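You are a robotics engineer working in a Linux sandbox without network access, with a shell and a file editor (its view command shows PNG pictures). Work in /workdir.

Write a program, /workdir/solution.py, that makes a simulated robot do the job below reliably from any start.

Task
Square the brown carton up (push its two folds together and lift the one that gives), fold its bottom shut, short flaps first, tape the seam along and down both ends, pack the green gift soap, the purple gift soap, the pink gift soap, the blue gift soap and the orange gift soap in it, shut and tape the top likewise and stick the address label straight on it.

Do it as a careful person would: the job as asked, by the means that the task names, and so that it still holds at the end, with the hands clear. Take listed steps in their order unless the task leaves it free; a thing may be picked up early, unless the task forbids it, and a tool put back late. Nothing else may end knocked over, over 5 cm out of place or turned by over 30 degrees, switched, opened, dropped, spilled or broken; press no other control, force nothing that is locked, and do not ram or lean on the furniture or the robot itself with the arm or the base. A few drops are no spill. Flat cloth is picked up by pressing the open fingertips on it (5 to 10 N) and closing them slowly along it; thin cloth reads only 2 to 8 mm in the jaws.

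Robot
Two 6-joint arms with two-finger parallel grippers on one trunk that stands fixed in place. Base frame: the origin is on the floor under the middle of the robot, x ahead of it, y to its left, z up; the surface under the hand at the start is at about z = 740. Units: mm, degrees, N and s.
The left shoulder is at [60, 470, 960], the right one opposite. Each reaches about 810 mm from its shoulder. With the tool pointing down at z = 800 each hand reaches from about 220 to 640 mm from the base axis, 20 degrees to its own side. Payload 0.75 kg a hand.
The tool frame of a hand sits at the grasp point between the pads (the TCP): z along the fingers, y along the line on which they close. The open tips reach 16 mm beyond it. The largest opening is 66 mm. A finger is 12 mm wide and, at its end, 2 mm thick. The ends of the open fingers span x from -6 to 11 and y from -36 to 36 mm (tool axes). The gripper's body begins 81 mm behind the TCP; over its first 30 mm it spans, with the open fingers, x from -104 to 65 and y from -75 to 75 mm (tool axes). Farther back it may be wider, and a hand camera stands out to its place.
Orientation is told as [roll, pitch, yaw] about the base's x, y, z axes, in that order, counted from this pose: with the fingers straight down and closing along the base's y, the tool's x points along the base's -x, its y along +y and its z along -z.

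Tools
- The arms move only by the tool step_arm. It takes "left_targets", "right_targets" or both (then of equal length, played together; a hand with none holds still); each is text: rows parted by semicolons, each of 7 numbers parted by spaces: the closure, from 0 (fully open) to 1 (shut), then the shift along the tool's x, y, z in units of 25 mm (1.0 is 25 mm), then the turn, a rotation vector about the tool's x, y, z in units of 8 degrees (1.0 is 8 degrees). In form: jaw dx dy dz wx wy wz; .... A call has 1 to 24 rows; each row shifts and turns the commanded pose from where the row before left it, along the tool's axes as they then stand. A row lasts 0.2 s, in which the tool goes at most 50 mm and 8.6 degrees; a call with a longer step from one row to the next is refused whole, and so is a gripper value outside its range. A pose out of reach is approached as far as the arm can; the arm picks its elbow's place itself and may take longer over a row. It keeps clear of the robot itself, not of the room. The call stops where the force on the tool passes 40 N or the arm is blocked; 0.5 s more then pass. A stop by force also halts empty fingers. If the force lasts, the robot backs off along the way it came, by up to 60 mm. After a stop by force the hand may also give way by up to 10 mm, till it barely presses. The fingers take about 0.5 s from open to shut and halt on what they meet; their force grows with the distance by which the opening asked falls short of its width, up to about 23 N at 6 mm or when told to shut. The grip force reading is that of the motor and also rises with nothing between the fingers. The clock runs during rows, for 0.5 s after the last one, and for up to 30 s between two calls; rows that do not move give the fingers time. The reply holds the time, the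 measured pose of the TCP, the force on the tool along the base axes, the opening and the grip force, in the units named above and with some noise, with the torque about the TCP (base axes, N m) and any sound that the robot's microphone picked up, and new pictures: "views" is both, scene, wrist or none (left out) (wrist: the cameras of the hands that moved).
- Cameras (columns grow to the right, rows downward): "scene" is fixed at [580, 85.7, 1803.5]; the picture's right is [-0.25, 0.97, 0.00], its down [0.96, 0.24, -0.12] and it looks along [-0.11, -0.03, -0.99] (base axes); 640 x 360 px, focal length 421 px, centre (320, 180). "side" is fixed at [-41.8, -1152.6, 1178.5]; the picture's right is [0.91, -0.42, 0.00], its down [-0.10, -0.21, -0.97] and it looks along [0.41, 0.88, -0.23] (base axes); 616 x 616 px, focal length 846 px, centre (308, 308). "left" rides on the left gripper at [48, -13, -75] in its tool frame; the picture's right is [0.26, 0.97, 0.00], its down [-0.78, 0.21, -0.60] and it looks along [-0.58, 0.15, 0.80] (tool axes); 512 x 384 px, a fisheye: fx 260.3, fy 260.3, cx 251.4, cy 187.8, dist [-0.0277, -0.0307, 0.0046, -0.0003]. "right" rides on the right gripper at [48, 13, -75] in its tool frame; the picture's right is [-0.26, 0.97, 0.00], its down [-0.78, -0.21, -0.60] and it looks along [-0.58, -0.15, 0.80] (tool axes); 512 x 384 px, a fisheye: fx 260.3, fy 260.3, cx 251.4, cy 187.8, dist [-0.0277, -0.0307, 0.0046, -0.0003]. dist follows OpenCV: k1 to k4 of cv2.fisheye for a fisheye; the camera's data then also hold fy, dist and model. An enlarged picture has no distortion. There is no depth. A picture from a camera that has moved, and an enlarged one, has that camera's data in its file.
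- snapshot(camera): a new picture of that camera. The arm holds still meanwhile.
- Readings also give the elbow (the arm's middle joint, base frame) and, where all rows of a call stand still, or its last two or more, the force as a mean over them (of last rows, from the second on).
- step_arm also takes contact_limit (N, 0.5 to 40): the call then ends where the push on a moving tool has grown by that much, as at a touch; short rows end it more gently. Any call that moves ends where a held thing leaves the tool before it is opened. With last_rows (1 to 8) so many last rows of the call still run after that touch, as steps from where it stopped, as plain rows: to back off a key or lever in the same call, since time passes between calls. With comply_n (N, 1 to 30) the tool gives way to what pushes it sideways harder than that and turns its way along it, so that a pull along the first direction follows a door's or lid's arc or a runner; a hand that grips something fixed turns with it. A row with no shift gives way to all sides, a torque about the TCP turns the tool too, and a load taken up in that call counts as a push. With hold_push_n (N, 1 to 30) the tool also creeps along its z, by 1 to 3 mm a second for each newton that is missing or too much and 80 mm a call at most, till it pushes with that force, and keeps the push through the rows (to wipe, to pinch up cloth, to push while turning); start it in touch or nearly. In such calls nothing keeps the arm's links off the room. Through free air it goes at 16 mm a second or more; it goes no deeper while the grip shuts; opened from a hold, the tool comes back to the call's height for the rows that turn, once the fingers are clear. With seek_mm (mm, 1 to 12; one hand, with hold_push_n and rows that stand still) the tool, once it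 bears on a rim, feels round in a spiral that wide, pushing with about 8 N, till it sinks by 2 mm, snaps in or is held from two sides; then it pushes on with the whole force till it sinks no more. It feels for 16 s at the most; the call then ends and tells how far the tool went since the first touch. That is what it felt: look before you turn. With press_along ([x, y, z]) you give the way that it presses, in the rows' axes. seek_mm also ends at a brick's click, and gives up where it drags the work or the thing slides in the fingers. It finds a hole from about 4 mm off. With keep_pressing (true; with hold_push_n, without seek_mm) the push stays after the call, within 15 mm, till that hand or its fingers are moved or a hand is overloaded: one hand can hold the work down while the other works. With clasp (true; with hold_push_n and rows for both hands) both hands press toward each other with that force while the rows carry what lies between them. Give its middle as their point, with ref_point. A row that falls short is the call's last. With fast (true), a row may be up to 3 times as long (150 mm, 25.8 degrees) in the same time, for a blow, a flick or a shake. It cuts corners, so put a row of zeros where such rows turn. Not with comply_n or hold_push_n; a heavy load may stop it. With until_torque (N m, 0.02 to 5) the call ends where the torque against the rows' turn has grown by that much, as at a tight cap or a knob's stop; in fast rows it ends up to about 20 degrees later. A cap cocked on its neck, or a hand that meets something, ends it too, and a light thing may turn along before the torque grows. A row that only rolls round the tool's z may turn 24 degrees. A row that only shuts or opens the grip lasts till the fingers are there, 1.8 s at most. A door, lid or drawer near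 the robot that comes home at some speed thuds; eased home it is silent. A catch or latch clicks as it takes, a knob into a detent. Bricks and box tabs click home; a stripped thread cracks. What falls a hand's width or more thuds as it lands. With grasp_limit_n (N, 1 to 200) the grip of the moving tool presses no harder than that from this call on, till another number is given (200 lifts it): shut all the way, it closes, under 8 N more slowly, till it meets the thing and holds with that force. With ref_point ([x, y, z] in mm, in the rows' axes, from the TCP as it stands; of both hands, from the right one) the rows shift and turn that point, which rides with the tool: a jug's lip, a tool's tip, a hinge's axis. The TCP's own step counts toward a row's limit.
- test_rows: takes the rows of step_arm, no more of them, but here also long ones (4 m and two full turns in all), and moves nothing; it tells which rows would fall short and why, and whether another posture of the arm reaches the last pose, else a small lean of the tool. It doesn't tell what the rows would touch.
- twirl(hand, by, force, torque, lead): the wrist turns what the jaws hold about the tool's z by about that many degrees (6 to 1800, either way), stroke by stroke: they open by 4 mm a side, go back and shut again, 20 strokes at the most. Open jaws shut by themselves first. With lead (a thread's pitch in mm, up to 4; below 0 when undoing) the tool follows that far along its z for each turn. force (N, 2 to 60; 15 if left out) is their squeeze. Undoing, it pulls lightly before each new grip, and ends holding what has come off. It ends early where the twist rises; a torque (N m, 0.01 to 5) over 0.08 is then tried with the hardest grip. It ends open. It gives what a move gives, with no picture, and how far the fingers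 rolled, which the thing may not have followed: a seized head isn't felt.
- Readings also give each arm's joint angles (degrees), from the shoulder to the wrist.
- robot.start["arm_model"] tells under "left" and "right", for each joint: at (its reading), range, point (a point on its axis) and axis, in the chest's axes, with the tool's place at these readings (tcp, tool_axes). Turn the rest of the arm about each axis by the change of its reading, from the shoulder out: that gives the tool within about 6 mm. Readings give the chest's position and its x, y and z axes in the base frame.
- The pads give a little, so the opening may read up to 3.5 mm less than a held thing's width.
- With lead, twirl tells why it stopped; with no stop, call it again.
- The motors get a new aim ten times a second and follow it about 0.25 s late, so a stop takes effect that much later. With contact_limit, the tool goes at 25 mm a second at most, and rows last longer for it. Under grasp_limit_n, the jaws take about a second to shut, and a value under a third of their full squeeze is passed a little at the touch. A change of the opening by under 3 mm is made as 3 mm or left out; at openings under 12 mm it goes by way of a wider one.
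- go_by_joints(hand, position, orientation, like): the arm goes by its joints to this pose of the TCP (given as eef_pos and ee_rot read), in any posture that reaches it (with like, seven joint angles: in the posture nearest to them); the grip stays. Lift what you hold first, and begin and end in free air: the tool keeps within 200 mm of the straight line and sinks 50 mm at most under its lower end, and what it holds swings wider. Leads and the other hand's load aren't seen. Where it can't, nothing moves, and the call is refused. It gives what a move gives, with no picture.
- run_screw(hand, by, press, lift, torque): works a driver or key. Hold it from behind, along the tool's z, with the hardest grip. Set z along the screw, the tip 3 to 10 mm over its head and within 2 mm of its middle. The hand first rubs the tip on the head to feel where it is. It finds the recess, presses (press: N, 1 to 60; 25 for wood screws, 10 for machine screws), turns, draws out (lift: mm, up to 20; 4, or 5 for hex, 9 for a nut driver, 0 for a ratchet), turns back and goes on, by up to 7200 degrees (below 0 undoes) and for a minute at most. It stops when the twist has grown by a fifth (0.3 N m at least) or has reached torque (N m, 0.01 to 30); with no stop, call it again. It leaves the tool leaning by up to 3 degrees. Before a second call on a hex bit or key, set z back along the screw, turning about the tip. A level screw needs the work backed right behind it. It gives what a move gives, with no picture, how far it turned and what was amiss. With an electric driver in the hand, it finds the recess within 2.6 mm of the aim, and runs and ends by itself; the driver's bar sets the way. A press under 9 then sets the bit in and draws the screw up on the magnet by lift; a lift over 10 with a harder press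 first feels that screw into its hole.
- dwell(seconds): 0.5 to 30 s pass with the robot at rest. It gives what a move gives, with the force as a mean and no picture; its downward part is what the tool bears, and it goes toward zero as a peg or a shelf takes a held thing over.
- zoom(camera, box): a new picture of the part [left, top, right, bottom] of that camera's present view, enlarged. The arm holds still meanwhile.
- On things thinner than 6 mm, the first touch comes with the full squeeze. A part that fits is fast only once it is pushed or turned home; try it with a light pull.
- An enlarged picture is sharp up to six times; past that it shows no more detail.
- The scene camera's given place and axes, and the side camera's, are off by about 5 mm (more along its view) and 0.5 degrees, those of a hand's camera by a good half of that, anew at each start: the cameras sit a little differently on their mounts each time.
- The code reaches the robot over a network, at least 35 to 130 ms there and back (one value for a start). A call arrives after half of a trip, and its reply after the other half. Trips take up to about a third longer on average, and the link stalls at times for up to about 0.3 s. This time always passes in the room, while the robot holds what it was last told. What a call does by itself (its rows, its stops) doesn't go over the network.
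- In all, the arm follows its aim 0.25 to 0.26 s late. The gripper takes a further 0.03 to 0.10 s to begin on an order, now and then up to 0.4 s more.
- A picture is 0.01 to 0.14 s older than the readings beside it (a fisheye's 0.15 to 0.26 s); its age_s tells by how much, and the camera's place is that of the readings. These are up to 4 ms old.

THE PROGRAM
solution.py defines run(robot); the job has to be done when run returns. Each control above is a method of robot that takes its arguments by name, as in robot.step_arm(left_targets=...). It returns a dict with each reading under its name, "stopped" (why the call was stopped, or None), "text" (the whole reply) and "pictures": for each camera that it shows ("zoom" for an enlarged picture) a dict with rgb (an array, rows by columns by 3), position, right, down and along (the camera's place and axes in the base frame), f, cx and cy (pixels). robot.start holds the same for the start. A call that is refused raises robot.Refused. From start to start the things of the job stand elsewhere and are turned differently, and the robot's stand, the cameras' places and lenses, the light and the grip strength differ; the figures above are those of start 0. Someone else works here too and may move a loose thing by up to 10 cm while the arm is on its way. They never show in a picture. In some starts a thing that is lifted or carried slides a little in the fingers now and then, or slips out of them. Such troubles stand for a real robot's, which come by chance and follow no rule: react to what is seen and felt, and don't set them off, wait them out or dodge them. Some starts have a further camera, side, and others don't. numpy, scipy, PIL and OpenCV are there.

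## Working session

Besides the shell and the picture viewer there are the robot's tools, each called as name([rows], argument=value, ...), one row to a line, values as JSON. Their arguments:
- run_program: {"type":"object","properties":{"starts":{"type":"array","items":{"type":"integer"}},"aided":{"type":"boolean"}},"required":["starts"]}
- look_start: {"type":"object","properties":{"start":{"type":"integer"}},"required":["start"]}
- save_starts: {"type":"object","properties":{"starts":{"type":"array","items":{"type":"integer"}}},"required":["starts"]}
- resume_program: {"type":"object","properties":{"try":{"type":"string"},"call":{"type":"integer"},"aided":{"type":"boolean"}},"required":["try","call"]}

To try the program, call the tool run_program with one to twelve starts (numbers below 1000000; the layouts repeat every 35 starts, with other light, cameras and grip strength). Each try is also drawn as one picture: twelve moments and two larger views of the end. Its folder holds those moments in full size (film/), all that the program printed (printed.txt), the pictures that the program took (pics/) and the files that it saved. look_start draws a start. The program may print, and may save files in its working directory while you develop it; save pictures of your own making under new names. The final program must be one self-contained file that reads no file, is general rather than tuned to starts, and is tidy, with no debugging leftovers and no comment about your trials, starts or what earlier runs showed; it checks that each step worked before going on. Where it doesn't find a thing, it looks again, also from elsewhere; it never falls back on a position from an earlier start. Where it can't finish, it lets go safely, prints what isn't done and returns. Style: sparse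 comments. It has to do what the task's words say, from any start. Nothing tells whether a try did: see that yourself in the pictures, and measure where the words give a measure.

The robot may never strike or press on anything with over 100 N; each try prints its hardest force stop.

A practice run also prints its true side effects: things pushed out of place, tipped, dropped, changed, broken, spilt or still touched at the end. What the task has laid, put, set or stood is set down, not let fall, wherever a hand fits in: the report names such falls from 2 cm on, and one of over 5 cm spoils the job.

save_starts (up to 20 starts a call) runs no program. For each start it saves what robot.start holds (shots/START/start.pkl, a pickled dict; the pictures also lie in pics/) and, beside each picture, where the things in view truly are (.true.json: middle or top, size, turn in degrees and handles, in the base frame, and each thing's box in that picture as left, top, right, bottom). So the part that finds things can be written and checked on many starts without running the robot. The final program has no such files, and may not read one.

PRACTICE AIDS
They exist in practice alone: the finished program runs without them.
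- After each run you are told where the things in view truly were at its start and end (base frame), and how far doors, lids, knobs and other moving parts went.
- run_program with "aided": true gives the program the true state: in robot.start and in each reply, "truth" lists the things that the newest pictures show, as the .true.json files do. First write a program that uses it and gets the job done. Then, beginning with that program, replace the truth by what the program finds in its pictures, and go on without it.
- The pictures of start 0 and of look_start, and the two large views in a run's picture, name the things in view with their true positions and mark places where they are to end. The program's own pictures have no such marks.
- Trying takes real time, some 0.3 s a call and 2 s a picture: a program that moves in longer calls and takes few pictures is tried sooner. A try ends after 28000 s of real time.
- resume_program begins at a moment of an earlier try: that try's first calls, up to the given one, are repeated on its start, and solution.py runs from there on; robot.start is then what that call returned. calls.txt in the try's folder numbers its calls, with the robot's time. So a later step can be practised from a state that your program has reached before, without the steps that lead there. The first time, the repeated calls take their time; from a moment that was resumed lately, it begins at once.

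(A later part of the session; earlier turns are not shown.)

```bash
cd /workdir; cat f/c_pic.py f/d_fit.py
```

```text
# ---------------------------------------------------------------------------------------- pictures

class Picture:
    def __init__(self, data, error=np.zeros(6)):
        self.rgb = np.asarray(data["rgb"])
        self.place = vec(*data["position"]) + error[:3]
        self.axes = np.array([data[name] for name in ("right", "down", "along")], float) @ turn(error[3:]).T
        self.focal, self.centre = data["f"], vec(data["cx"], data["cy"])

    def pixel(self, points):
        local = (points - self.place) @ self.axes.T
        return self.centre + self.focal * local[..., :2] / local[..., 2:]

    def scale(self, point):
        """Pixels to the millimetre."""
        return self.focal / ((point - self.place) @ self.axes[2])

    def point(self, pixels, z):
        rays = (pixels - self.centre) / self.focal @ self.axes[:2] + self.axes[2]
        return self.place + rays * (z - self.place[2]) / rays[..., 2:]

    def colours(self, points):
        return cv2.remap(self.rgb, self.pixel(points).astype(np.float32), None, cv2.INTER_LINEAR).astype(np.float32)


def grid(centre, angle, half_length, half_width, step):
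    """Level points round `centre`: rows follow each other along `angle`, columns to the left of it."""
    along, across = (np.arange(-half, half + step / 2, step)[:, None] for half in (half_length, half_width))
    return centre + (along * heading(angle))[:, None] + across * heading(angle + 90)


def polygon(corners, shape):
    mask = np.zeros(shape, np.uint8)
    cv2.fillConvexPoly(mask, cv2.convexHull(np.round(corners * 16).astype(np.int32)), 255, cv2.LINE_AA, 4)
    return mask.astype(np.float32) / 255


class Eye:
    """The scene camera. It is tied to the arms by the fingertips that it has seen."""

    SPREAD = np.r_[[6] * 3, [.5] * 3, [1.3, .4, .4, 3, 1.7, 3] * 2]
    SHOWN = ((67, 51, 69, -72, 81, 73), (76, 47, 87, -99, 52, 85), (61, 42, 98, 26, -32, 27),
             (41, 58, 64, -102, -71, 18), (29, 35, 101, -81, -53, 47))

    def __init__(self, rig):
        self.rig, self.error = rig, np.zeros(6)
        self.whole = rig.robot.start["pictures"]["scene"]
        self.sights = []

    def overview(self):
        return Picture(self.rig.call("snapshot", camera="scene")["pictures"]["scene"], self.error)

    def zoom(self, point, span):
        whole = Picture(self.whole, self.error)
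        size = vec(*whole.rgb.shape[1::-1])
        half = size / 2 * min(span * whole.scale(point) / size[1], 1)
        middle = np.clip(whole.pixel(point), half, size - half)
        box = [int(value) for value in (*middle - half, *middle + half)]
        return self.rig.call("zoom", camera="scene", box=box)["pictures"]["zoom"]

    def close_up(self, point, span):
        return Picture(self.zoom(point, span), self.error)

    def from_hand(self, point):
        """A picture of a place from the camera of the nearer hand."""
        arm = min(self.rig.arms, key=lambda arm: norm(point - arm.shoulder) + 1000 * arm.busy)
        arm.empty()
        rot = aim(bearing(point - arm.shoulder), 86)
        arm.travel(To(point + rot @ vec(130, 0, -160), rot, 0))
        data = self.rig.call("zoom", camera=arm.name, box=[76, 30, 436, 300])["pictures"]["zoom"]
        (tcp, rot, _), (read_tcp, read_rot, _) = arm.forward(arm.q), arm.forward(arm.q - arm.zero)
        place, twist = vec(*data["position"]), rot @ read_rot.T
        self.rig.tuck(arm)
        return Picture(data, np.r_[tcp + twist @ (place - read_tcp) - place, turn_between(np.eye(3), twist)])

    def find(self, name, finder, point, span):
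        """What `finder` makes of a picture of a place; failing that, of a wider one, then of one from a hand."""
        for view in (lambda: self.close_up(point, span), lambda: self.close_up(point, 1.5 * span),
                     lambda: self.from_hand(point)):
            found = finder(view())
            if found:
                return found
        raise Trouble(f"{name} was not found")

    def survey(self):
        for arm in self.rig.arms:
            seen = sum(self.show(arm, q) for q in self.SHOWN)
            self.rig.tuck(arm)
            if seen < 3:
                raise Trouble(f"the scene camera did not see the {arm.name} fingers")

    def show(self, arm, q):
        arm.row = arm.row._replace(jaw=0)
        arm.glide(arm.route(vec(*q)))
        arm.grip(0, rows=1)
        data = self.zoom(arm.at, 190)
        pixels = find_fingertips(Picture(data, self.error), *arm.forward(arm.q)[:2])
        if pixels is not None:
            self.sights.append((arm, arm.q, data, pixels))
            self.refit()
        return pixels is not None

    def refit(self):
        def misfit(errors):
            self.error, self.rig.left.zero, self.rig.right.zero = np.split(errors * self.SPREAD, 3)
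            misses = []
            for arm, q, data, pixels in self.sights:
                tcp, rot, _ = arm.forward(q)
                picture = Picture(data, self.error)
                first, second = (picture.pixel(tcp + OPEN_TIPS @ rot.T) - pixels) / picture.scale(tcp)
                misses += [*(first + second) / 2, *(first - second)]
            return np.r_[errors, 2.5 * np.arcsinh(np.array(misses) / 2.5)]

        misfit(least_squares(misfit, np.zeros(18)).x)


OPEN_TIPS = np.array([(2.7, -34, 13.3), (2.7, 34, 13.3)])


def find_fingertips(picture, tcp, rot):
    """The pixels of the open fingers' two tips, dark against wood or card."""
    scale = picture.scale(tcp)
    half, span, play = (int(mm * scale) for mm in (30, 45, 4))
    warmth = picture.rgb @ np.float32([1, 0, -.8])
    places, matches = picture.pixel(tcp + OPEN_TIPS @ rot.T), []
    for side, tip, place in zip((-1, 1), OPEN_TIPS, places):
        def finger(length, grow):
            sections = ((grow, 5, -1, 1), (-length, 5 + .35 * length, .07 * length - 1, .48 * length + 1))
            corners = [(a * (x + grow), side * y, z) for z, x, inside, outside in sections
                       for a in (-1, 1) for y in (inside - grow, outside + grow)]
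            return polygon(picture.pixel(tcp + (tip + corners) @ rot.T) - place + half, (2 * half + 1,) * 2)

        inner, outer = finger(16, 0), finger(16, 3) * (1 - finger(40, 0))
        patch = cv2.getRectSubPix(warmth, (2 * (half + span) + 1,) * 2, tuple(place))
        low, high = np.percentile(patch, [3, 80])
        behind = np.clip((patch - low) / (high - low) * 4 - 1.5, 0, 1).astype(np.float32)
        matches.append(cv2.matchTemplate(behind, outer / outer.sum() - inner / inner.sum(), cv2.TM_CCORR))
    both = sum(cv2.dilate(match, np.ones((2 * play + 1,) * 2)) for match in matches)
    near = polygon(cv2.minMaxLoc(both)[3] + (play + 1) * vec((-1, -1), (-1, 1), (1, -1), (1, 1)), both.shape)
    peaks = [cv2.minMaxLoc(match * near) for match in matches]
    if min(peak[1] for peak in peaks) > .55:
        return places + np.array([peak[3] for peak in peaks]) - span


# --------------------------------------------------------------------------- shapes seen in pictures

class Edges:
    """How strongly, and which way, edges run in a picture; shapes made of quadrangles are fitted to it."""

    def __init__(self, picture, near):
        self.picture, self.scale = picture, picture.scale(near)
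        tones = np.log(cv2.GaussianBlur(picture.rgb.astype(np.float32), (0, 0), max(.7 * self.scale, .7)) + 12)
        tones += 1.5 * (tones - tones.mean(axis=2, keepdims=True))
        down, right = np.gradient(tones, axis=(0, 1))
        strength = (right ** 2 + down ** 2).sum(axis=2)
        field = np.dstack([(down ** 2 - right ** 2).sum(axis=2), -2 * (right * down).sum(axis=2)])
        self.field = field / (strength + 8 * np.median(strength))[..., None]

    def visible(self, quads):
        """Sample places on the edges that nothing hides: the corners between which they lie, and where."""
        corners = quads.reshape(-1, 3)
        ends = np.roll(np.arange(len(corners)).reshape(-1, 4), -1, axis=1).ravel()
        counts = (norm(corners[ends] - corners, axis=1) / 8).astype(int) + 1
        first = np.repeat(np.arange(len(corners)), counts)
        part = np.concatenate([(np.arange(count) + .5) / count for count in counts])[:, None]
        points = corners[first] + (corners[ends[first]] - corners[first]) * part
        rays = self.picture.place - points
        rays /= norm(rays, axis=1, keepdims=True)
        seen = ~np.tril(norm(points[:, None] - points, axis=2) < 3.5, -1).any(axis=1)
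        for origin, one, _, other in quads:
            sides = np.broadcast_to(np.column_stack([one - origin, other - origin]), (len(points), 3, 2))
            hit = np.linalg.solve(np.dstack([sides, 1e-6 - rays]), (points - origin)[..., None])[..., 0]
            seen &= (np.abs(hit[:, :2] - .5).max(axis=1) > .495) | (hit[:, 2] < 2.5)
        return first[seen], ends[first][seen], part[seen]

    def scores(self, quads, samples, field):
        first, second, part = samples
        pixels = self.picture.pixel(quads.reshape(len(quads), -1, 3)).astype(np.float32)
        x, y = (pixels[:, second] - pixels[:, first]).transpose(2, 0, 1)
        found = cv2.remap(field, pixels[:, first] + np.dstack([x, y]) * part.astype(np.float32), None, cv2.INTER_LINEAR)
        return ((x * x - y * y) * found[..., 0] + 2 * x * y * found[..., 1]) / (x * x + y * y + 4)

    def fit(self, shape, guess, span, lever):
        """The state within `span` of `guess` in which `shape` fits best, and how well (up to 1).

        `lever` tells how many millimetres the edges move for each unit of the state.
        """
        random = np.random.default_rng(0)
        count = int(np.clip(np.prod(np.maximum(span * lever / 2.5, 1)[:4]), 300, 40000))
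        states, best = guess + span * random.uniform(-1, 1, (count, len(guess))), guess
        for blur in (5, 4, 3, 3, 2, 2, 1.5, 1.5, 1, 1, 1, 1):
            samples = self.visible(shape(best[None])[0])
            field = cv2.GaussianBlur(self.field, (0, 0), blur * self.scale)
            scores = np.concatenate([self.scores(shape(some), samples, field).mean(axis=1)
                                     for some in np.array_split(states, len(states) // 300)])
            order = np.argsort(-scores * (1 - .1 * (((states - guess) / (span + 1e-6)) ** 2).mean(axis=1)))
            elite, best = states[order[:10 + int(10 * blur)]], states[order[:4]].mean(axis=0)
            best = best if blur < 2 else elite[0]
            steps = random.normal(size=(500, len(guess))) * random.uniform(0, blur, (500, 1)) / lever
            states = np.vstack([elite, np.clip(np.resize(elite, steps.shape) + steps, guess - span, guess + span)])
        return best, scores[order[0]]


def placed(points, states):
    """Points of a shape in the base frame, for states that begin with x, y and a turn."""
    x, y, angle = states[:, :3, None, None].transpose(1, 0, 2, 3)
    along, across, z = np.moveaxis(points, -1, 0)
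    return np.stack([x + along * cos(angle) - across * sin(angle), y + along * sin(angle) + across * cos(angle),
                     z + 0 * x], axis=-1)


def block(length, width, bottom, top):
    """The shape of a block's top and sides; with no height, of a sheet."""
    ring = np.array([(-1, -1), (1, -1), (1, 1), (-1, 1)]) * vec(length, width) / 2
    quads = [[(*corner, top) for corner in ring]]
    if top > bottom:
        quads += [[(*a, bottom), (*b, bottom), (*b, top), (*a, top)] for a, b in zip(ring, np.roll(ring, -1, axis=0))]
    return lambda states: placed(np.array(quads), states)


LYING, ON_FLAPS, ON_END, STANDING = "lying", "on its flaps", "on its end", "standing"
LONG, SHORT, DEEP, FLAP = 111.5, 76.5, 48, 75


class Carton:
    """Where the carton is and how it is folded. On the table, `u` runs along it and `n` across it.

    Its state is x, y, the bearing of n, the angle between its walls, and how far the upper flaps at
    +u, -u, +n and -n are folded in. A lying carton is placed by the middle of its lowest wall.
    """

    LEVER = vec(1, 1, 2, 1.8, 1, 1, 1, 1)

    def __init__(self, stance, place, angle, corner=90, flaps=(0, 0, 0, 0)):
        self.stance, self.angle, self.corner, self.flaps = stance, angle, corner, vec(*flaps)
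        self.state = vec(place[0], place[1], angle, corner, *flaps)
        self.n, self.u = heading(angle), heading(angle + 90)
        self.height = {LYING: 0, ON_FLAPS: 2 * DEEP + FLAP - 2, ON_END: 2 * LONG, STANDING: 2 * DEEP - 1}[stance]
        self.top = level(place, TABLE + self.height)
        self.corners = self.panels(self.state[None]).reshape(-1, 3)
        self.middle = self.corners.reshape(4, 12, 3)[:, :4].mean(axis=(0, 1))

    def at(self, along, across, up):
        return self.top + self.u * along + self.n * across + UP * up

    def moved(self, place, angle):
        return Carton(self.stance, place, angle, self.corner, self.flaps)

    def folded(self, *flaps):
        return Carton(self.stance, self.top, self.angle, self.corner, flaps)

    def panels(self, states):
        count, quads = len(states), []
        lower = np.full(count, 0 if self.stance in (LYING, ON_FLAPS) else 90)
        for upper, (out, depth, half, hinge) in zip(states[:, 4:].T, (
                (vec(1, 0, 0), LONG, SHORT, DEEP - 5), (vec(-1, 0, 0), LONG, SHORT, DEEP - 5),
                (vec(0, 1, 0), SHORT, LONG, DEEP - 1), (vec(0, -1, 0), SHORT, LONG, DEEP - 1))):
            side, foot = np.cross(UP, out), np.tile(out * (depth - 1), (count, 1))
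            quads.append([foot + side * a * (half - 1) + UP * b * hinge for a, b in ((-1, -1), (1, -1), (1, 1), (-1, 1))])
            for way, angle in ((UP, upper[:, None]), (-UP, lower[:, None])):
                root, flap = foot + way * hinge, FLAP * (way * cos(angle) - out * sin(angle))
                quads.append([root + side * a * (half - 4) + b * flap for a, b in ((-1, 0), (1, 0), (1, 1), (-1, 1))])
        u, n, h = np.array(quads).transpose(3, 2, 0, 1)
        corner = states[:, 3, None, None]
        if self.stance == LYING:
            n = n + SHORT - 1
            points = h, u - n * cos(corner), TABLE + 3 + n * sin(corner) + np.minimum(n, 4) * cos(corner)
        elif self.stance == ON_END:
            points = n, -h, TABLE + LONG + u
        else:
            points = n * sin(corner), u - n * cos(corner), self.top[2] - DEEP + 1 + h
        return placed(np.stack(points, axis=-1), states)

    def tumbled(self, place, rot, gap):
        """A function that takes a pose along as the carton is turned by `rot` and held `gap` above `place`."""
        middle = level(place, TABLE + gap - ((self.corners - self.middle) @ rot.T)[:, 2].min())
        return lambda pose: pose._replace(at=middle + rot @ (pose.at - self.middle), rot=rot @ pose.rot)

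    def roof(self, points):
        """How high a travelling hand must stay over these places."""
        local, corners = ((p - self.top) @ np.array([self.u, self.n]).T for p in (points, self.corners))
        outside = np.maximum(corners.min(axis=0) - local, local - corners.max(axis=0)).max(axis=1)
        return np.where(outside < 35, self.corners[:, 2].max() + 22, 0)

    def fitted(self, edges, shift, swing, corner=0, flaps=0):
        span = np.r_[shift, shift, swing, corner, np.ones(4) * flaps]
        state, score = edges.fit(self.panels, self.state, span, self.LEVER)
        return Carton(self.stance, state, state[2], state[3], state[4:]), score
```

```bash
cd /workdir; cat f/e_see.py f/g_job.py
```

```text
# ------------------------------------------------------------------------------ things on the table

LABEL_TOP, HANDLE_HEIGHT, HUB_TOP, SOAP_TOP = 824, 778, 807, 779
WRAPPERS = {"green": 85, "purple": 295, "pink": 345, "blue": 220, "orange": 22}


def mean_over(image, step, angle, along, across):
    """At each cell of a grid, the image's mean over a turned rectangle that is given from that cell."""
    half = int(norm([np.abs(along).max(), np.abs(across).max()]) / step) + 1
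    corners = np.array([rot_z(angle) @ vec(a, b, 0) for a in along for b in across])[:, 1::-1]
    kernel = polygon(corners / step + half, (2 * half + 1,) * 2)
    return cv2.filter2D(image, -1, kernel / kernel.sum())


def lighter_than_around(image, step, angle, parts, length, width):
    around = [mean_over(image, step, angle, along, across) for s in (-1, 1) for along, across in (
        (s * vec(length / 2 + 3, length / 2 + 10), vec(-.4, .4) * width),
        (vec(-.45, .45) * length, s * vec(width / 2 + 3, width / 2 + 10)))]
    inside = [mean_over(image, step, angle, vec(*part), vec(-.4, .4) * width) for part in parts]
    return np.min(inside, axis=0) - np.mean(around, axis=0) - np.std(around, axis=0)


def refined(picture, thing, shape, shift=8, swing=10):
    guess = vec(*thing.middle[:2], thing.angle)
    state, score = Edges(picture, thing.middle).fit(shape, guess, vec(shift, shift, swing), vec(1, 1, .7))
    return Thing(level(state, thing.middle[2]), state[2]) if score > .25 else None


def find_label(picture, near, span, angle=0):
    """The white label, with its length within 20 degrees of `angle`."""
    points, angles = grid(near, 0, span, span, 3), angle + np.arange(-20, 21, 5)
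    white = np.log(picture.colours(points)[..., 2] + 30)
    contrast = np.array([lighter_than_around(white, 3, a, ((-50, 0), (0, 50)), 114, 76) for a in angles])
    which, *cell = np.unravel_index(contrast.argmax(), contrast.shape)
    if contrast.max() > .15:
        return refined(picture, Thing(points[tuple(cell)], angles[which]), block(114, 76, near[2], near[2]))


def find_gun(picture, near):
    """The lying tape gun: the middle of its red handle, and the way from there along it to the roller."""
    points = grid(level(near, HANDLE_HEIGHT), 0, 280, 200, 2)
    red, green, blue = picture.colours(points).transpose(2, 0, 1)
    mask = ((green < .6 * red) & (green - blue < .22 * (red - blue)) & (red > 35)).astype(np.uint8)
    mask = cv2.morphologyEx(cv2.morphologyEx(mask, cv2.MORPH_CLOSE, np.ones((2, 2))), cv2.MORPH_OPEN, np.ones((3, 3)))
    handles, hubs = [], []
    for contour in cv2.findContours(mask, cv2.RETR_EXTERNAL, cv2.CHAIN_APPROX_SIMPLE)[0]:
        (column, row), sides, _ = cv2.minAreaRect(contour)
        middle, (width, length) = points[0, 0] + 2 * vec(row, column, 0), 2 * np.sort(sides)
        if 105 < length < 165 and 14 < width < 52:
            handles.append(middle)
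        elif 58 < width and length < 88:
            hubs.append(picture.point(picture.pixel(middle), HUB_TOP))
    for handle, hub in product(handles, hubs):
        if 108 < norm((hub - handle)[:2]) < 145:
            gun = Thing(handle, bearing(hub - handle) - atan(29, 122))
            return refined(picture, gun, block(129, 21, HANDLE_HEIGHT - 15, HANDLE_HEIGHT + 15), 6, 2)


def find_soaps(picture, near, span):
    """Soaps, by their two bare ends, which are lighter than what lies round them."""
    points, angles = grid(level(near, SOAP_TOP), 0, span, span, 3), np.arange(0, 180, 7.5)
    light = np.log(picture.colours(points)[..., 1] + 20)
    contrast = np.array([lighter_than_around(light, 3, a, ((-36, -26), (26, 36)), 78, 50) for a in angles])
    soaps = []
    while contrast.max() > .25:
        which, *cell = np.unravel_index(contrast.argmax(), contrast.shape)
        soap = Thing(points[tuple(cell)], angles[which])
        contrast[:, norm(points - soap.middle, axis=2) < 50] = 0
        soaps.append(refined(picture, soap, block(77, 49, SOAP_TOP - 28, SOAP_TOP - 1)))
    return [soap for soap in soaps if soap]


def likeness(picture, soap):
    """How much of each wrapper's hue the soap's band shows; glare makes all of them small."""
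    rgb = picture.colours(grid(soap.middle, soap.angle, 19, 20, 2))
    hue, saturation, _ = cv2.cvtColor(rgb, cv2.COLOR_RGB2HSV).reshape(-1, 3).T
    return np.array([np.mean(saturation * np.exp(-(wrap(hue - other) / 30) ** 2)) for other in WRAPPERS.values()])


def find_bounds(picture, carton):
    """How far ahead the table begins, and the foot of the card that stands behind the carton."""
    middle = level(vec(470, carton.at(-75, 0, 0)[1]), TABLE)
    points = grid(middle, 0, 300, 420, 2)
    red, _, blue = cv2.blur(picture.colours(points), (7, 3)).transpose(2, 0, 1)
    x, on_carton = points[:, 0, 0], norm(points - carton.top, axis=2) < 80
    warm = red - blue > .72 * np.median((red - blue)[on_carton])
    grey = 1 - blue / (red + 1) < .72 * np.median((1 - blue / (red + 1))[on_carton])
    grey &= (x > carton.top[0] + 60)[:, None]
    grey[-1] = True
    foot, beside = x[grey.argmax(axis=0)][130:-130], points[0, 130:-130, 1] - middle[1]
    lines = np.array(list(product(x, np.arange(-15, 16))))
    near = np.maximum(4 - np.abs(lines[:, :1] - tan(lines[:, 1:]) * beside - foot), 0)
    ahead, angle = lines[(near * (foot < x[-1])).sum(axis=1).argmax()]
    return np.median(x[warm.argmax(axis=0)]), Thing(vec(ahead, middle[1], TABLE), angle)


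# ----------------------------------------------------------------------------------------- the job

def easiest(arm, choices, poses):
    """The first choice whose poses are well within reach, or else the one that stretches the arm least."""
    return min(choices, key=lambda choice: max(REACH - 8, *(norm(arm.wrist(pose)) for pose in poses(choice))))


class Job:
    def __init__(self, robot):
        self.rig = Rig(robot)
        self.eye = Eye(self.rig)
        self.left, self.right = self.rig.arms

    @property
    def carton(self):
        return self.rig.carton

    def look(self, expected=None, **freedom):
        """Find the carton, best where it is expected; `freedom` tells how far its folds may differ."""
        expected = self.rig.carton = expected or self.carton

        def finder(picture):
            edges = Edges(picture, expected.middle)
            near, score = expected.fitted(edges, 20, 10, **freedom)
            far, rival = expected.fitted(edges, 130, 35)
            if rival > 1.1 * score:
                near, score = far.fitted(edges, 8, 4, **freedom)
            return near if score > .14 else None

        self.rig.tuck()
        self.rig.carton = self.eye.find("the carton", finder, expected.middle, 480)
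        return self.carton

    def survey(self):
        self.rig.tuck()
        self.eye.survey()
        self.label = self.find_label(vec(390, -420, LABEL_TOP), 200)
        self.soaps = self.find_soaps()
        self.right_bound = self.label.at(80, 198)[1]
        self.left_bound = min(soap.at(a, b)[1] for soap in self.soaps.values() for a in (-39, 39) for b in (-25, 25))
        self.look(Carton(LYING, (420, (self.right_bound + self.left_bound) / 2 + 60), 0, 2))
        self.edge, self.rig.card = find_bounds(self.eye.overview(), self.carton)
        self.gun_home = self.find_gun()
        self.taping_place = vec(self.edge + 115, max(self.right_bound + 155, -65), TABLE)
        self.packing_place = vec(max(self.edge + 105, 385),
                                 min(max(self.right_bound + 215, 35), self.left_bound - 98), TABLE)

    def find_label(self, near, span):
        return self.eye.find("the label", lambda picture: find_label(picture, near, span), near, 2 * span + 120)

    def find_gun(self):
        near = self.label.at(50, 120, -40)
        return self.eye.find("the tape gun", lambda picture: find_gun(picture, near), near, 380)

    def find_soaps(self):
        """All the soaps, by the colours of their wrappers."""
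        def finder(picture):
            soaps = find_soaps(picture, near, 310)
            return len(soaps) == len(WRAPPERS) and (soaps, picture)

        near = vec(490, 350, SOAP_TOP)
        soaps, picture = self.eye.find("one of the soaps", finder, near, 620)
        likenesses = np.array([likeness(picture, soap) for soap in soaps])
        if likenesses.max(axis=1).min() < .1:
            picture = self.eye.from_hand(np.mean([soap.middle for soap in soaps], axis=0))
            likenesses += [likeness(picture, soap) for soap in soaps]
        _, order = linear_sum_assignment(-likenesses.T)
        return {colour: soaps[index] for colour, index in zip(WRAPPERS, order)}

    # ------------------------------------------------------------------------------------ squaring

    def square(self):
        for _ in range(3):
            flat, goal = self.carton, self.squaring_place()
            if flat.corner > 20 or max(norm(flat.at(u, 0, 0) - goal.at(u, 0, 0)) for u in (-260, 110)) < 7:
                break
            self.slide(flat, goal)
            self.look(goal)
        self.pin()
        flat = self.look()
        self.lift_fold(flat)
        if abs(self.look(Carton(LYING, flat.top, flat.angle, 88), corner=20).corner - 90) > 7:
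            raise Trouble("the carton is not square")

    def squaring_place(self):
        """Clear of the robot's deck, the card, the tape board and, if there is room, the soaps."""
        card, y = self.rig.card, np.clip(self.left_bound - 160, self.right_bound + 284, self.right_bound + 300)
        choices = [Carton(LYING, (x, y), angle, 2) for angle in (0, card.angle / 2, card.angle)
                   for x in np.arange(max(452, self.edge + 140), 420, -3)]
        return min(choices, key=lambda flat: 2 * max(card.ahead(flat.corners).max() + 8, 0)
                   + max(max(326, self.edge + 16) - flat.at(-22, -121, 0)[0], 0))

    def slide(self, flat, goal):
        """Move the flat carton with a fingertip of each hand pressed on it."""
        def pose(arm, part):
            along = 85 if arm is self.left else -225
            at = flat.at(along, across, 12) * (1 - part) + goal.at(along, across, 12) * part
            return To(at, aim(bearing(at - arm.shoulder), 77), 1)

        across, parts = np.clip(390 - flat.top[0], -35, 35), np.linspace(0, 1, 6)
        for arm in self.rig.arms:
            arm.approach(pose(arm, 0).by(UP * 12), pose(arm, 1), back=UP * 100)
        self.rig.move({arm: [pose(arm, 0).pushing(-6 * UP)] for arm in self.rig.arms}, speed=20)
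        self.rig.move({arm: [pose(arm, part) for part in parts[1:]] for arm in self.rig.arms}, speed=40)
        for _ in range(2):
            self.rig.move({arm: [To(arm.goal.at + level(pose(arm, 1).at - arm.at, 0)), To()] for arm in self.rig.arms})
        self.rig.move({arm: [To(arm.at + UP * 8, push=ZERO), To(arm.at + UP * 110)] for arm in self.rig.arms}, speed=70)

    def pin(self):
        """Hold the lowest wall down by the narrow ledge of its flap that the flap above leaves bare."""
        flat, arm = self.carton, self.left

        def pose(across, up):
            return To(flat.at(-22, across, up), aim(flat.angle - 10, 47, 90), 1)

        arm.approach(pose(-100, 22), pose(-128, 3), back=UP * 100)
        height = arm.feel(24)[2] - TABLE - 4
        arm.move(pose(-100, height + 14), pose(-126, height + 14), speed=40)
        arm.go(pose(-126, height), speed=20)
        arm.move(pose(-112, height), speed=15)
        arm.move(pose(-113, height - 5).pushing(-10 * UP), To(), speed=15)
        arm.busy = True
        if arm.at[2] > TABLE + height - 2:
            raise Trouble("the finger missed the ledge")

    def lift_fold(self, flat):
        """Hook a finger under the far fold and take it over, well past upright, as it springs back."""
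        arm = self.right
        arm.tip = vec(0, -33, 16)

        def pose(along, up, dip=60):
            return To(flat.at(along, -91, up), frame(aim(flat.angle + 88, dip)[:, 2], UP), 0)

        def over(angle):
            radius, dip = np.interp(angle, (90, 110), (146, 138)), np.interp(angle, (90, 135), (60, 46))
            return pose(-110 - radius * cos(angle), 2 + radius * sin(angle), dip)

        arm.approach(pose(-266, 12), over(90), over(140), back=UP * 120)
        height = arm.feel(21)[2] - TABLE + 2
        arm.go(pose(-266, height + 4), pose(-266, height), speed=15)
        arm.move(pose(-255, height), To(push=3 * flat.u), speed=15)
        arm.move(*map(over, np.arange(5, 91, 8.5)), speed=35)
        arm.move(*map(over, np.arange(98, 139, 8)), speed=50)
        self.rig.wait(5)
        arm.move(*(over(angle).pushing(ZERO) for angle in np.arange(128, 75, -10)), speed=70)
        arm.shift(UP * 70 - flat.u * 20)
        self.left.shift(UP * 25 - flat.n * 4, UP * 80 - flat.n * 30)
        arm.empty()
        self.left.busy = False

    def stand_up(self):
        """Take the lying carton by its upper flap and stand it at the taping place, bottom up."""
        tube, arm = self.carton, self.right
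        goal = Carton(ON_FLAPS, self.taping_place, TAPING_ANGLE)
        arm.tip = ZERO

        def way(along):
            grip = To(level(tube.middle, TABLE + 152) + tube.u * along - tube.n * 98, aim(tube.angle + 20, 0, -90), 0)
            over, swing = goal.top + vec(15, 15, 0), goal.angle - 180 - tube.angle
            moves = [tube.tumbled(tube.middle + (over - tube.middle) * t, turn(tube.u, 90 * t), 28)
                     for t in np.linspace(0, 1, 10)]
            moves += [tube.tumbled(over + (goal.top - over) * t, rot_z(swing * t) @ turn(tube.u, 90), 22)
                      for t in np.linspace(0, 1, 10)[1:]]
            return [grip] + [move(grip).shut() for move in moves]

        grip, *carried = way(easiest(arm, (-20, -35, -50), way))
        back = -grip.rot[:, 2]
        arm.approach(grip.by(back * 56 + UP * 23), grip, *carried, back=UP * 60)
        arm.go(grip.by(back * 38 + UP * 3), grip, speed=50)
        arm.grip(1, rows=5)
        if not 1 < arm.gap < 8:
            raise Trouble("the flap is not in the jaws")
        arm.load = .09
        arm.go(*carried)
        arm.move(carried[-1].by(-UP * 22), speed=20)
        arm.empty()
        arm.grip(.4)
        arm.shift(UP * 75)
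        self.look(goal, corner=10, flaps=6)

    # ------------------------------------------------------------------------- folding the bottom

    def fold_bottom(self):
        self.fold_short_flaps()
        self.fold_long_flaps()

    def fold_short_flaps(self):
        """Both at once, so that the light carton stays put, and far past level, as they spring back."""
        box = self.carton

        def pose(arm, angle, off=3, lean=0):
            inward, length = arm.side * box.u, np.interp(angle, (40, 100, 150), (52, 44, 40))
            at = box.at(-arm.side * 111, 20, -6) + flap_point(inward, angle, length, off)
            if arm is self.right:
                slant = tan(15) * box.n + tan(np.interp(angle, (0, 80, 150), (3, 8, 0))) * inward
            else:
                slant = tan(10) * box.n + tan(np.interp(angle, (0, 90, 150), (25, 20, 2))) * inward
            return To(at, frame(slant - UP, box.u), 1)

        angles = np.linspace(0, 150, 11)
        for arm in self.rig.arms:
            arm.approach(pose(arm, 0, 30), pose(arm, 60), pose(arm, 150), back=UP * 55 - box.u * arm.side * 20)
        self.rig.follow({arm: [pose(arm, angle) for angle in angles] for arm in self.rig.arms})
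        self.rig.wait(6)
        self.rig.move({arm: [pose(arm, angle).pushing(ZERO) for angle in (140, 120, 100, 80, 60)]
                       + [pose(arm, 60).by(UP * 80 - box.u * arm.side * 15)] for arm in self.rig.arms})
        if self.look(box.folded(90, 90, 0, 0), corner=6, flaps=(40, 40, 8, 8)).flaps[:2].min() < 62:
            raise Trouble("a short flap stands up")

    def fold_long_flaps(self):
        box = self.carton

        def pose(arm, angle, off=3):
            length = np.interp(angle, (30, 85), (58, 48))
            at = box.at(20, -arm.side * 77, -2) + flap_point(arm.side * box.n, angle, length, off)
            return To(at, aim(box.angle + (30 if arm is self.right else 225), 38), 1)

        for arm in self.rig.arms:
            arm.approach(pose(arm, 0, 25), pose(arm, 85), back=UP * 70 - arm.side * (box.n + box.u) * 20)
        self.rig.follow({arm: [pose(arm, angle) for angle in np.linspace(-5, 85, 9)[1:]] for arm in self.rig.arms})
        self.rig.wait(5)
        self.rig.move({arm: [pose(arm, angle).pushing(ZERO) for angle in (80, 60, 40)]
                       + [pose(arm, 40).by(UP * 55 - arm.side * (box.n + box.u) * 25)] for arm in self.rig.arms})
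        if self.look(box.folded(80, 80, 50, 50), flaps=(0, 0, 25, 25)).flaps[2:].min() < 35:
            raise Trouble("a long flap stands up")

    # -------------------------------------------------------------------------------------- taping

    def tape(self):
        gun = self.find_gun()
        self.hold_shut()
        self.look(self.carton.folded(90, 90, 90, 90))
        self.take_gun(gun)
        self.run_tape()
        self.put_gun()
        self.look()

    def hold_shut(self):
        box, arm = self.carton, self.left

        def pose(up):
            return To(box.at(92, 0, up), aim(box.angle - 90, 48), 0)

        arm.approach(pose(70), pose(0), back=UP * 20)
        self.rig.follow({arm: [pose(up) for up in (45, 30, 15, 5)]}, tries=2)
        arm.move(pose(0).pushing(-16 * UP))
        arm.busy = True
        if arm.at[2] > box.top[2] + 14:
            raise Trouble("the flaps do not go down")

    def take_gun(self, gun):
        """A light grip lets the gun's head sink until its handle bears on the hand; then the grip tightens."""
        arm = self.right
        arm.tip = ZERO
        grip = To(gun.at(36, 0, 4), turn(heading(gun.angle), -6) @ aim(gun.angle, 72, 180), .4)
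        arm.approach(grip.by(UP * 50), grip, back=UP * 80)
        arm.go(grip, speed=40)
        arm.grip(1, rows=8, grasp_limit_n=15)
        if not 15 < arm.gap < 27:
            raise Trouble("the gun's handle is not in the jaws")
        arm.load = .4
        arm.move(*(To(gun.at(226 - 190 * cos(angle), 0, 4 + 190 * sin(angle))) for angle in (15, 28, 40)), speed=60)
        arm.shift(UP * 15, speed=60)
        arm.grip(1, rows=5, grasp_limit_n=200)
        arm.shift(UP * 80)
        if not 15 < arm.gap < 27:
            raise Trouble("the gun slipped")
        arm.tip, arm.busy = ROLLER, True

    def run_tape(self):
        box, arm, other = self.carton, self.right, self.left
        u, n = box.u, box.n

        def pose(along, up, tilt, push=ZERO):
            down, back = -UP * cos(tilt) - u * sin(tilt), -u * cos(tilt) + UP * sin(tilt)
            rot = np.column_stack([down, back, np.cross(down, back)]) @ rot_y(COCK) @ GUN_IN_HAND.T
            return To(box.at(along, 0, up), rot, 1, push)

        start = pose(-160, 60, -20)
        _, q = arm.postures([start, pose(-128, -52, -45), pose(0, 12, 0), pose(125, -55, 55)])[0]
        arm.glide([GUN_CARRY, q])
        arm.go(pose(-145, -15, -40), pose(-145, -40, -52))
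        arm.move(*(pose(-124, up, -52, 4 * u) for up in (-40, 8)), pose(-121, 22, -46, 4 * u),
                 pose(-113, 30, -38, 3 * u), pose(-102, 28, -30, 2 * u), speed=20)
        arm.move(pose(-96, 20, -28, -5 * UP), pose(-40, 18, -12, -7 * UP), pose(35, 16, 0, -7 * UP), speed=30)
        other.move(To(push=ZERO), To(box.at(105, 20, 35)))
        brace = To(box.at(10, 58, 0), aim(box.angle + 215, 48), 1)
        other.move(brace.by(u * 40 + n * 12 + UP * 40))
        other.go(brace.by(UP * 20))
        other.move(brace.pushing(-14 * UP), speed=30)
        arm.move(pose(95, 14, 28, -7 * UP), speed=30)
        arm.move(pose(115, 14, 38, -3 * UP), pose(134, 10, 45), pose(134, -18, 55),
                 pose(125, -18, 55, -4 * u), pose(125, -57, 55, -4 * u), speed=20)
        arm.move(pose(125, -57, 42, -4 * u), speed=20, spin=15)
        arm.shift(u * 25, speed=30)
        arm.shift(UP * 130)
        self.rig.move({other: [brace.by(UP * 40).pushing(ZERO), brace.by(UP * 130 + u * 60 + n * 40)],
                       arm: [pose(0, 90, 0)]})
        other.busy = False

    def put_gun(self):
        arm, home = self.right, self.gun_home
        arm.tip = ZERO

        def pose(angle):
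            return To(home.at(220 - 192 * cos(angle), 12, 192 * sin(angle)), aim(home.angle, 72, 180))

        arm.glide([GUN_CARRY, arm.postures([pose(0).by(UP * 220), pose(0)])[0][1]])
        arm.go(pose(37).by(UP * 25))
        arm.move(pose(37), pose(33), speed=30)
        arm.grip(1, grasp_limit_n=9)
        arm.load = .2
        arm.move(*map(pose, (26, 18, 9, 0)), speed=30)
        arm.load = 0
        arm.grip(.45, rows=4, grasp_limit_n=200)
        arm.shift(UP * 30 - arm.rot[:, 2] * 60, UP * 80)
        arm.empty()
        arm.busy = False


def flap_point(inward, angle, length, off):
    """From a flap's hinge to a point `off` outside its face, when it is folded in by `angle`."""
    return length * (inward * sin(angle) + UP * cos(angle)) + off * (UP * sin(angle) - inward * cos(angle))


TAPING_ANGLE, COCK = 52, 12
GUN_IN_HAND = np.array([(sin(35), 0, cos(35)), (0, -1, 0), (cos(35), 0, -sin(35))]).T
ROLLER = vec(118, 28, 162)
GUN_CARRY = vec(10, 0, 90, 0, 60, -60)
```

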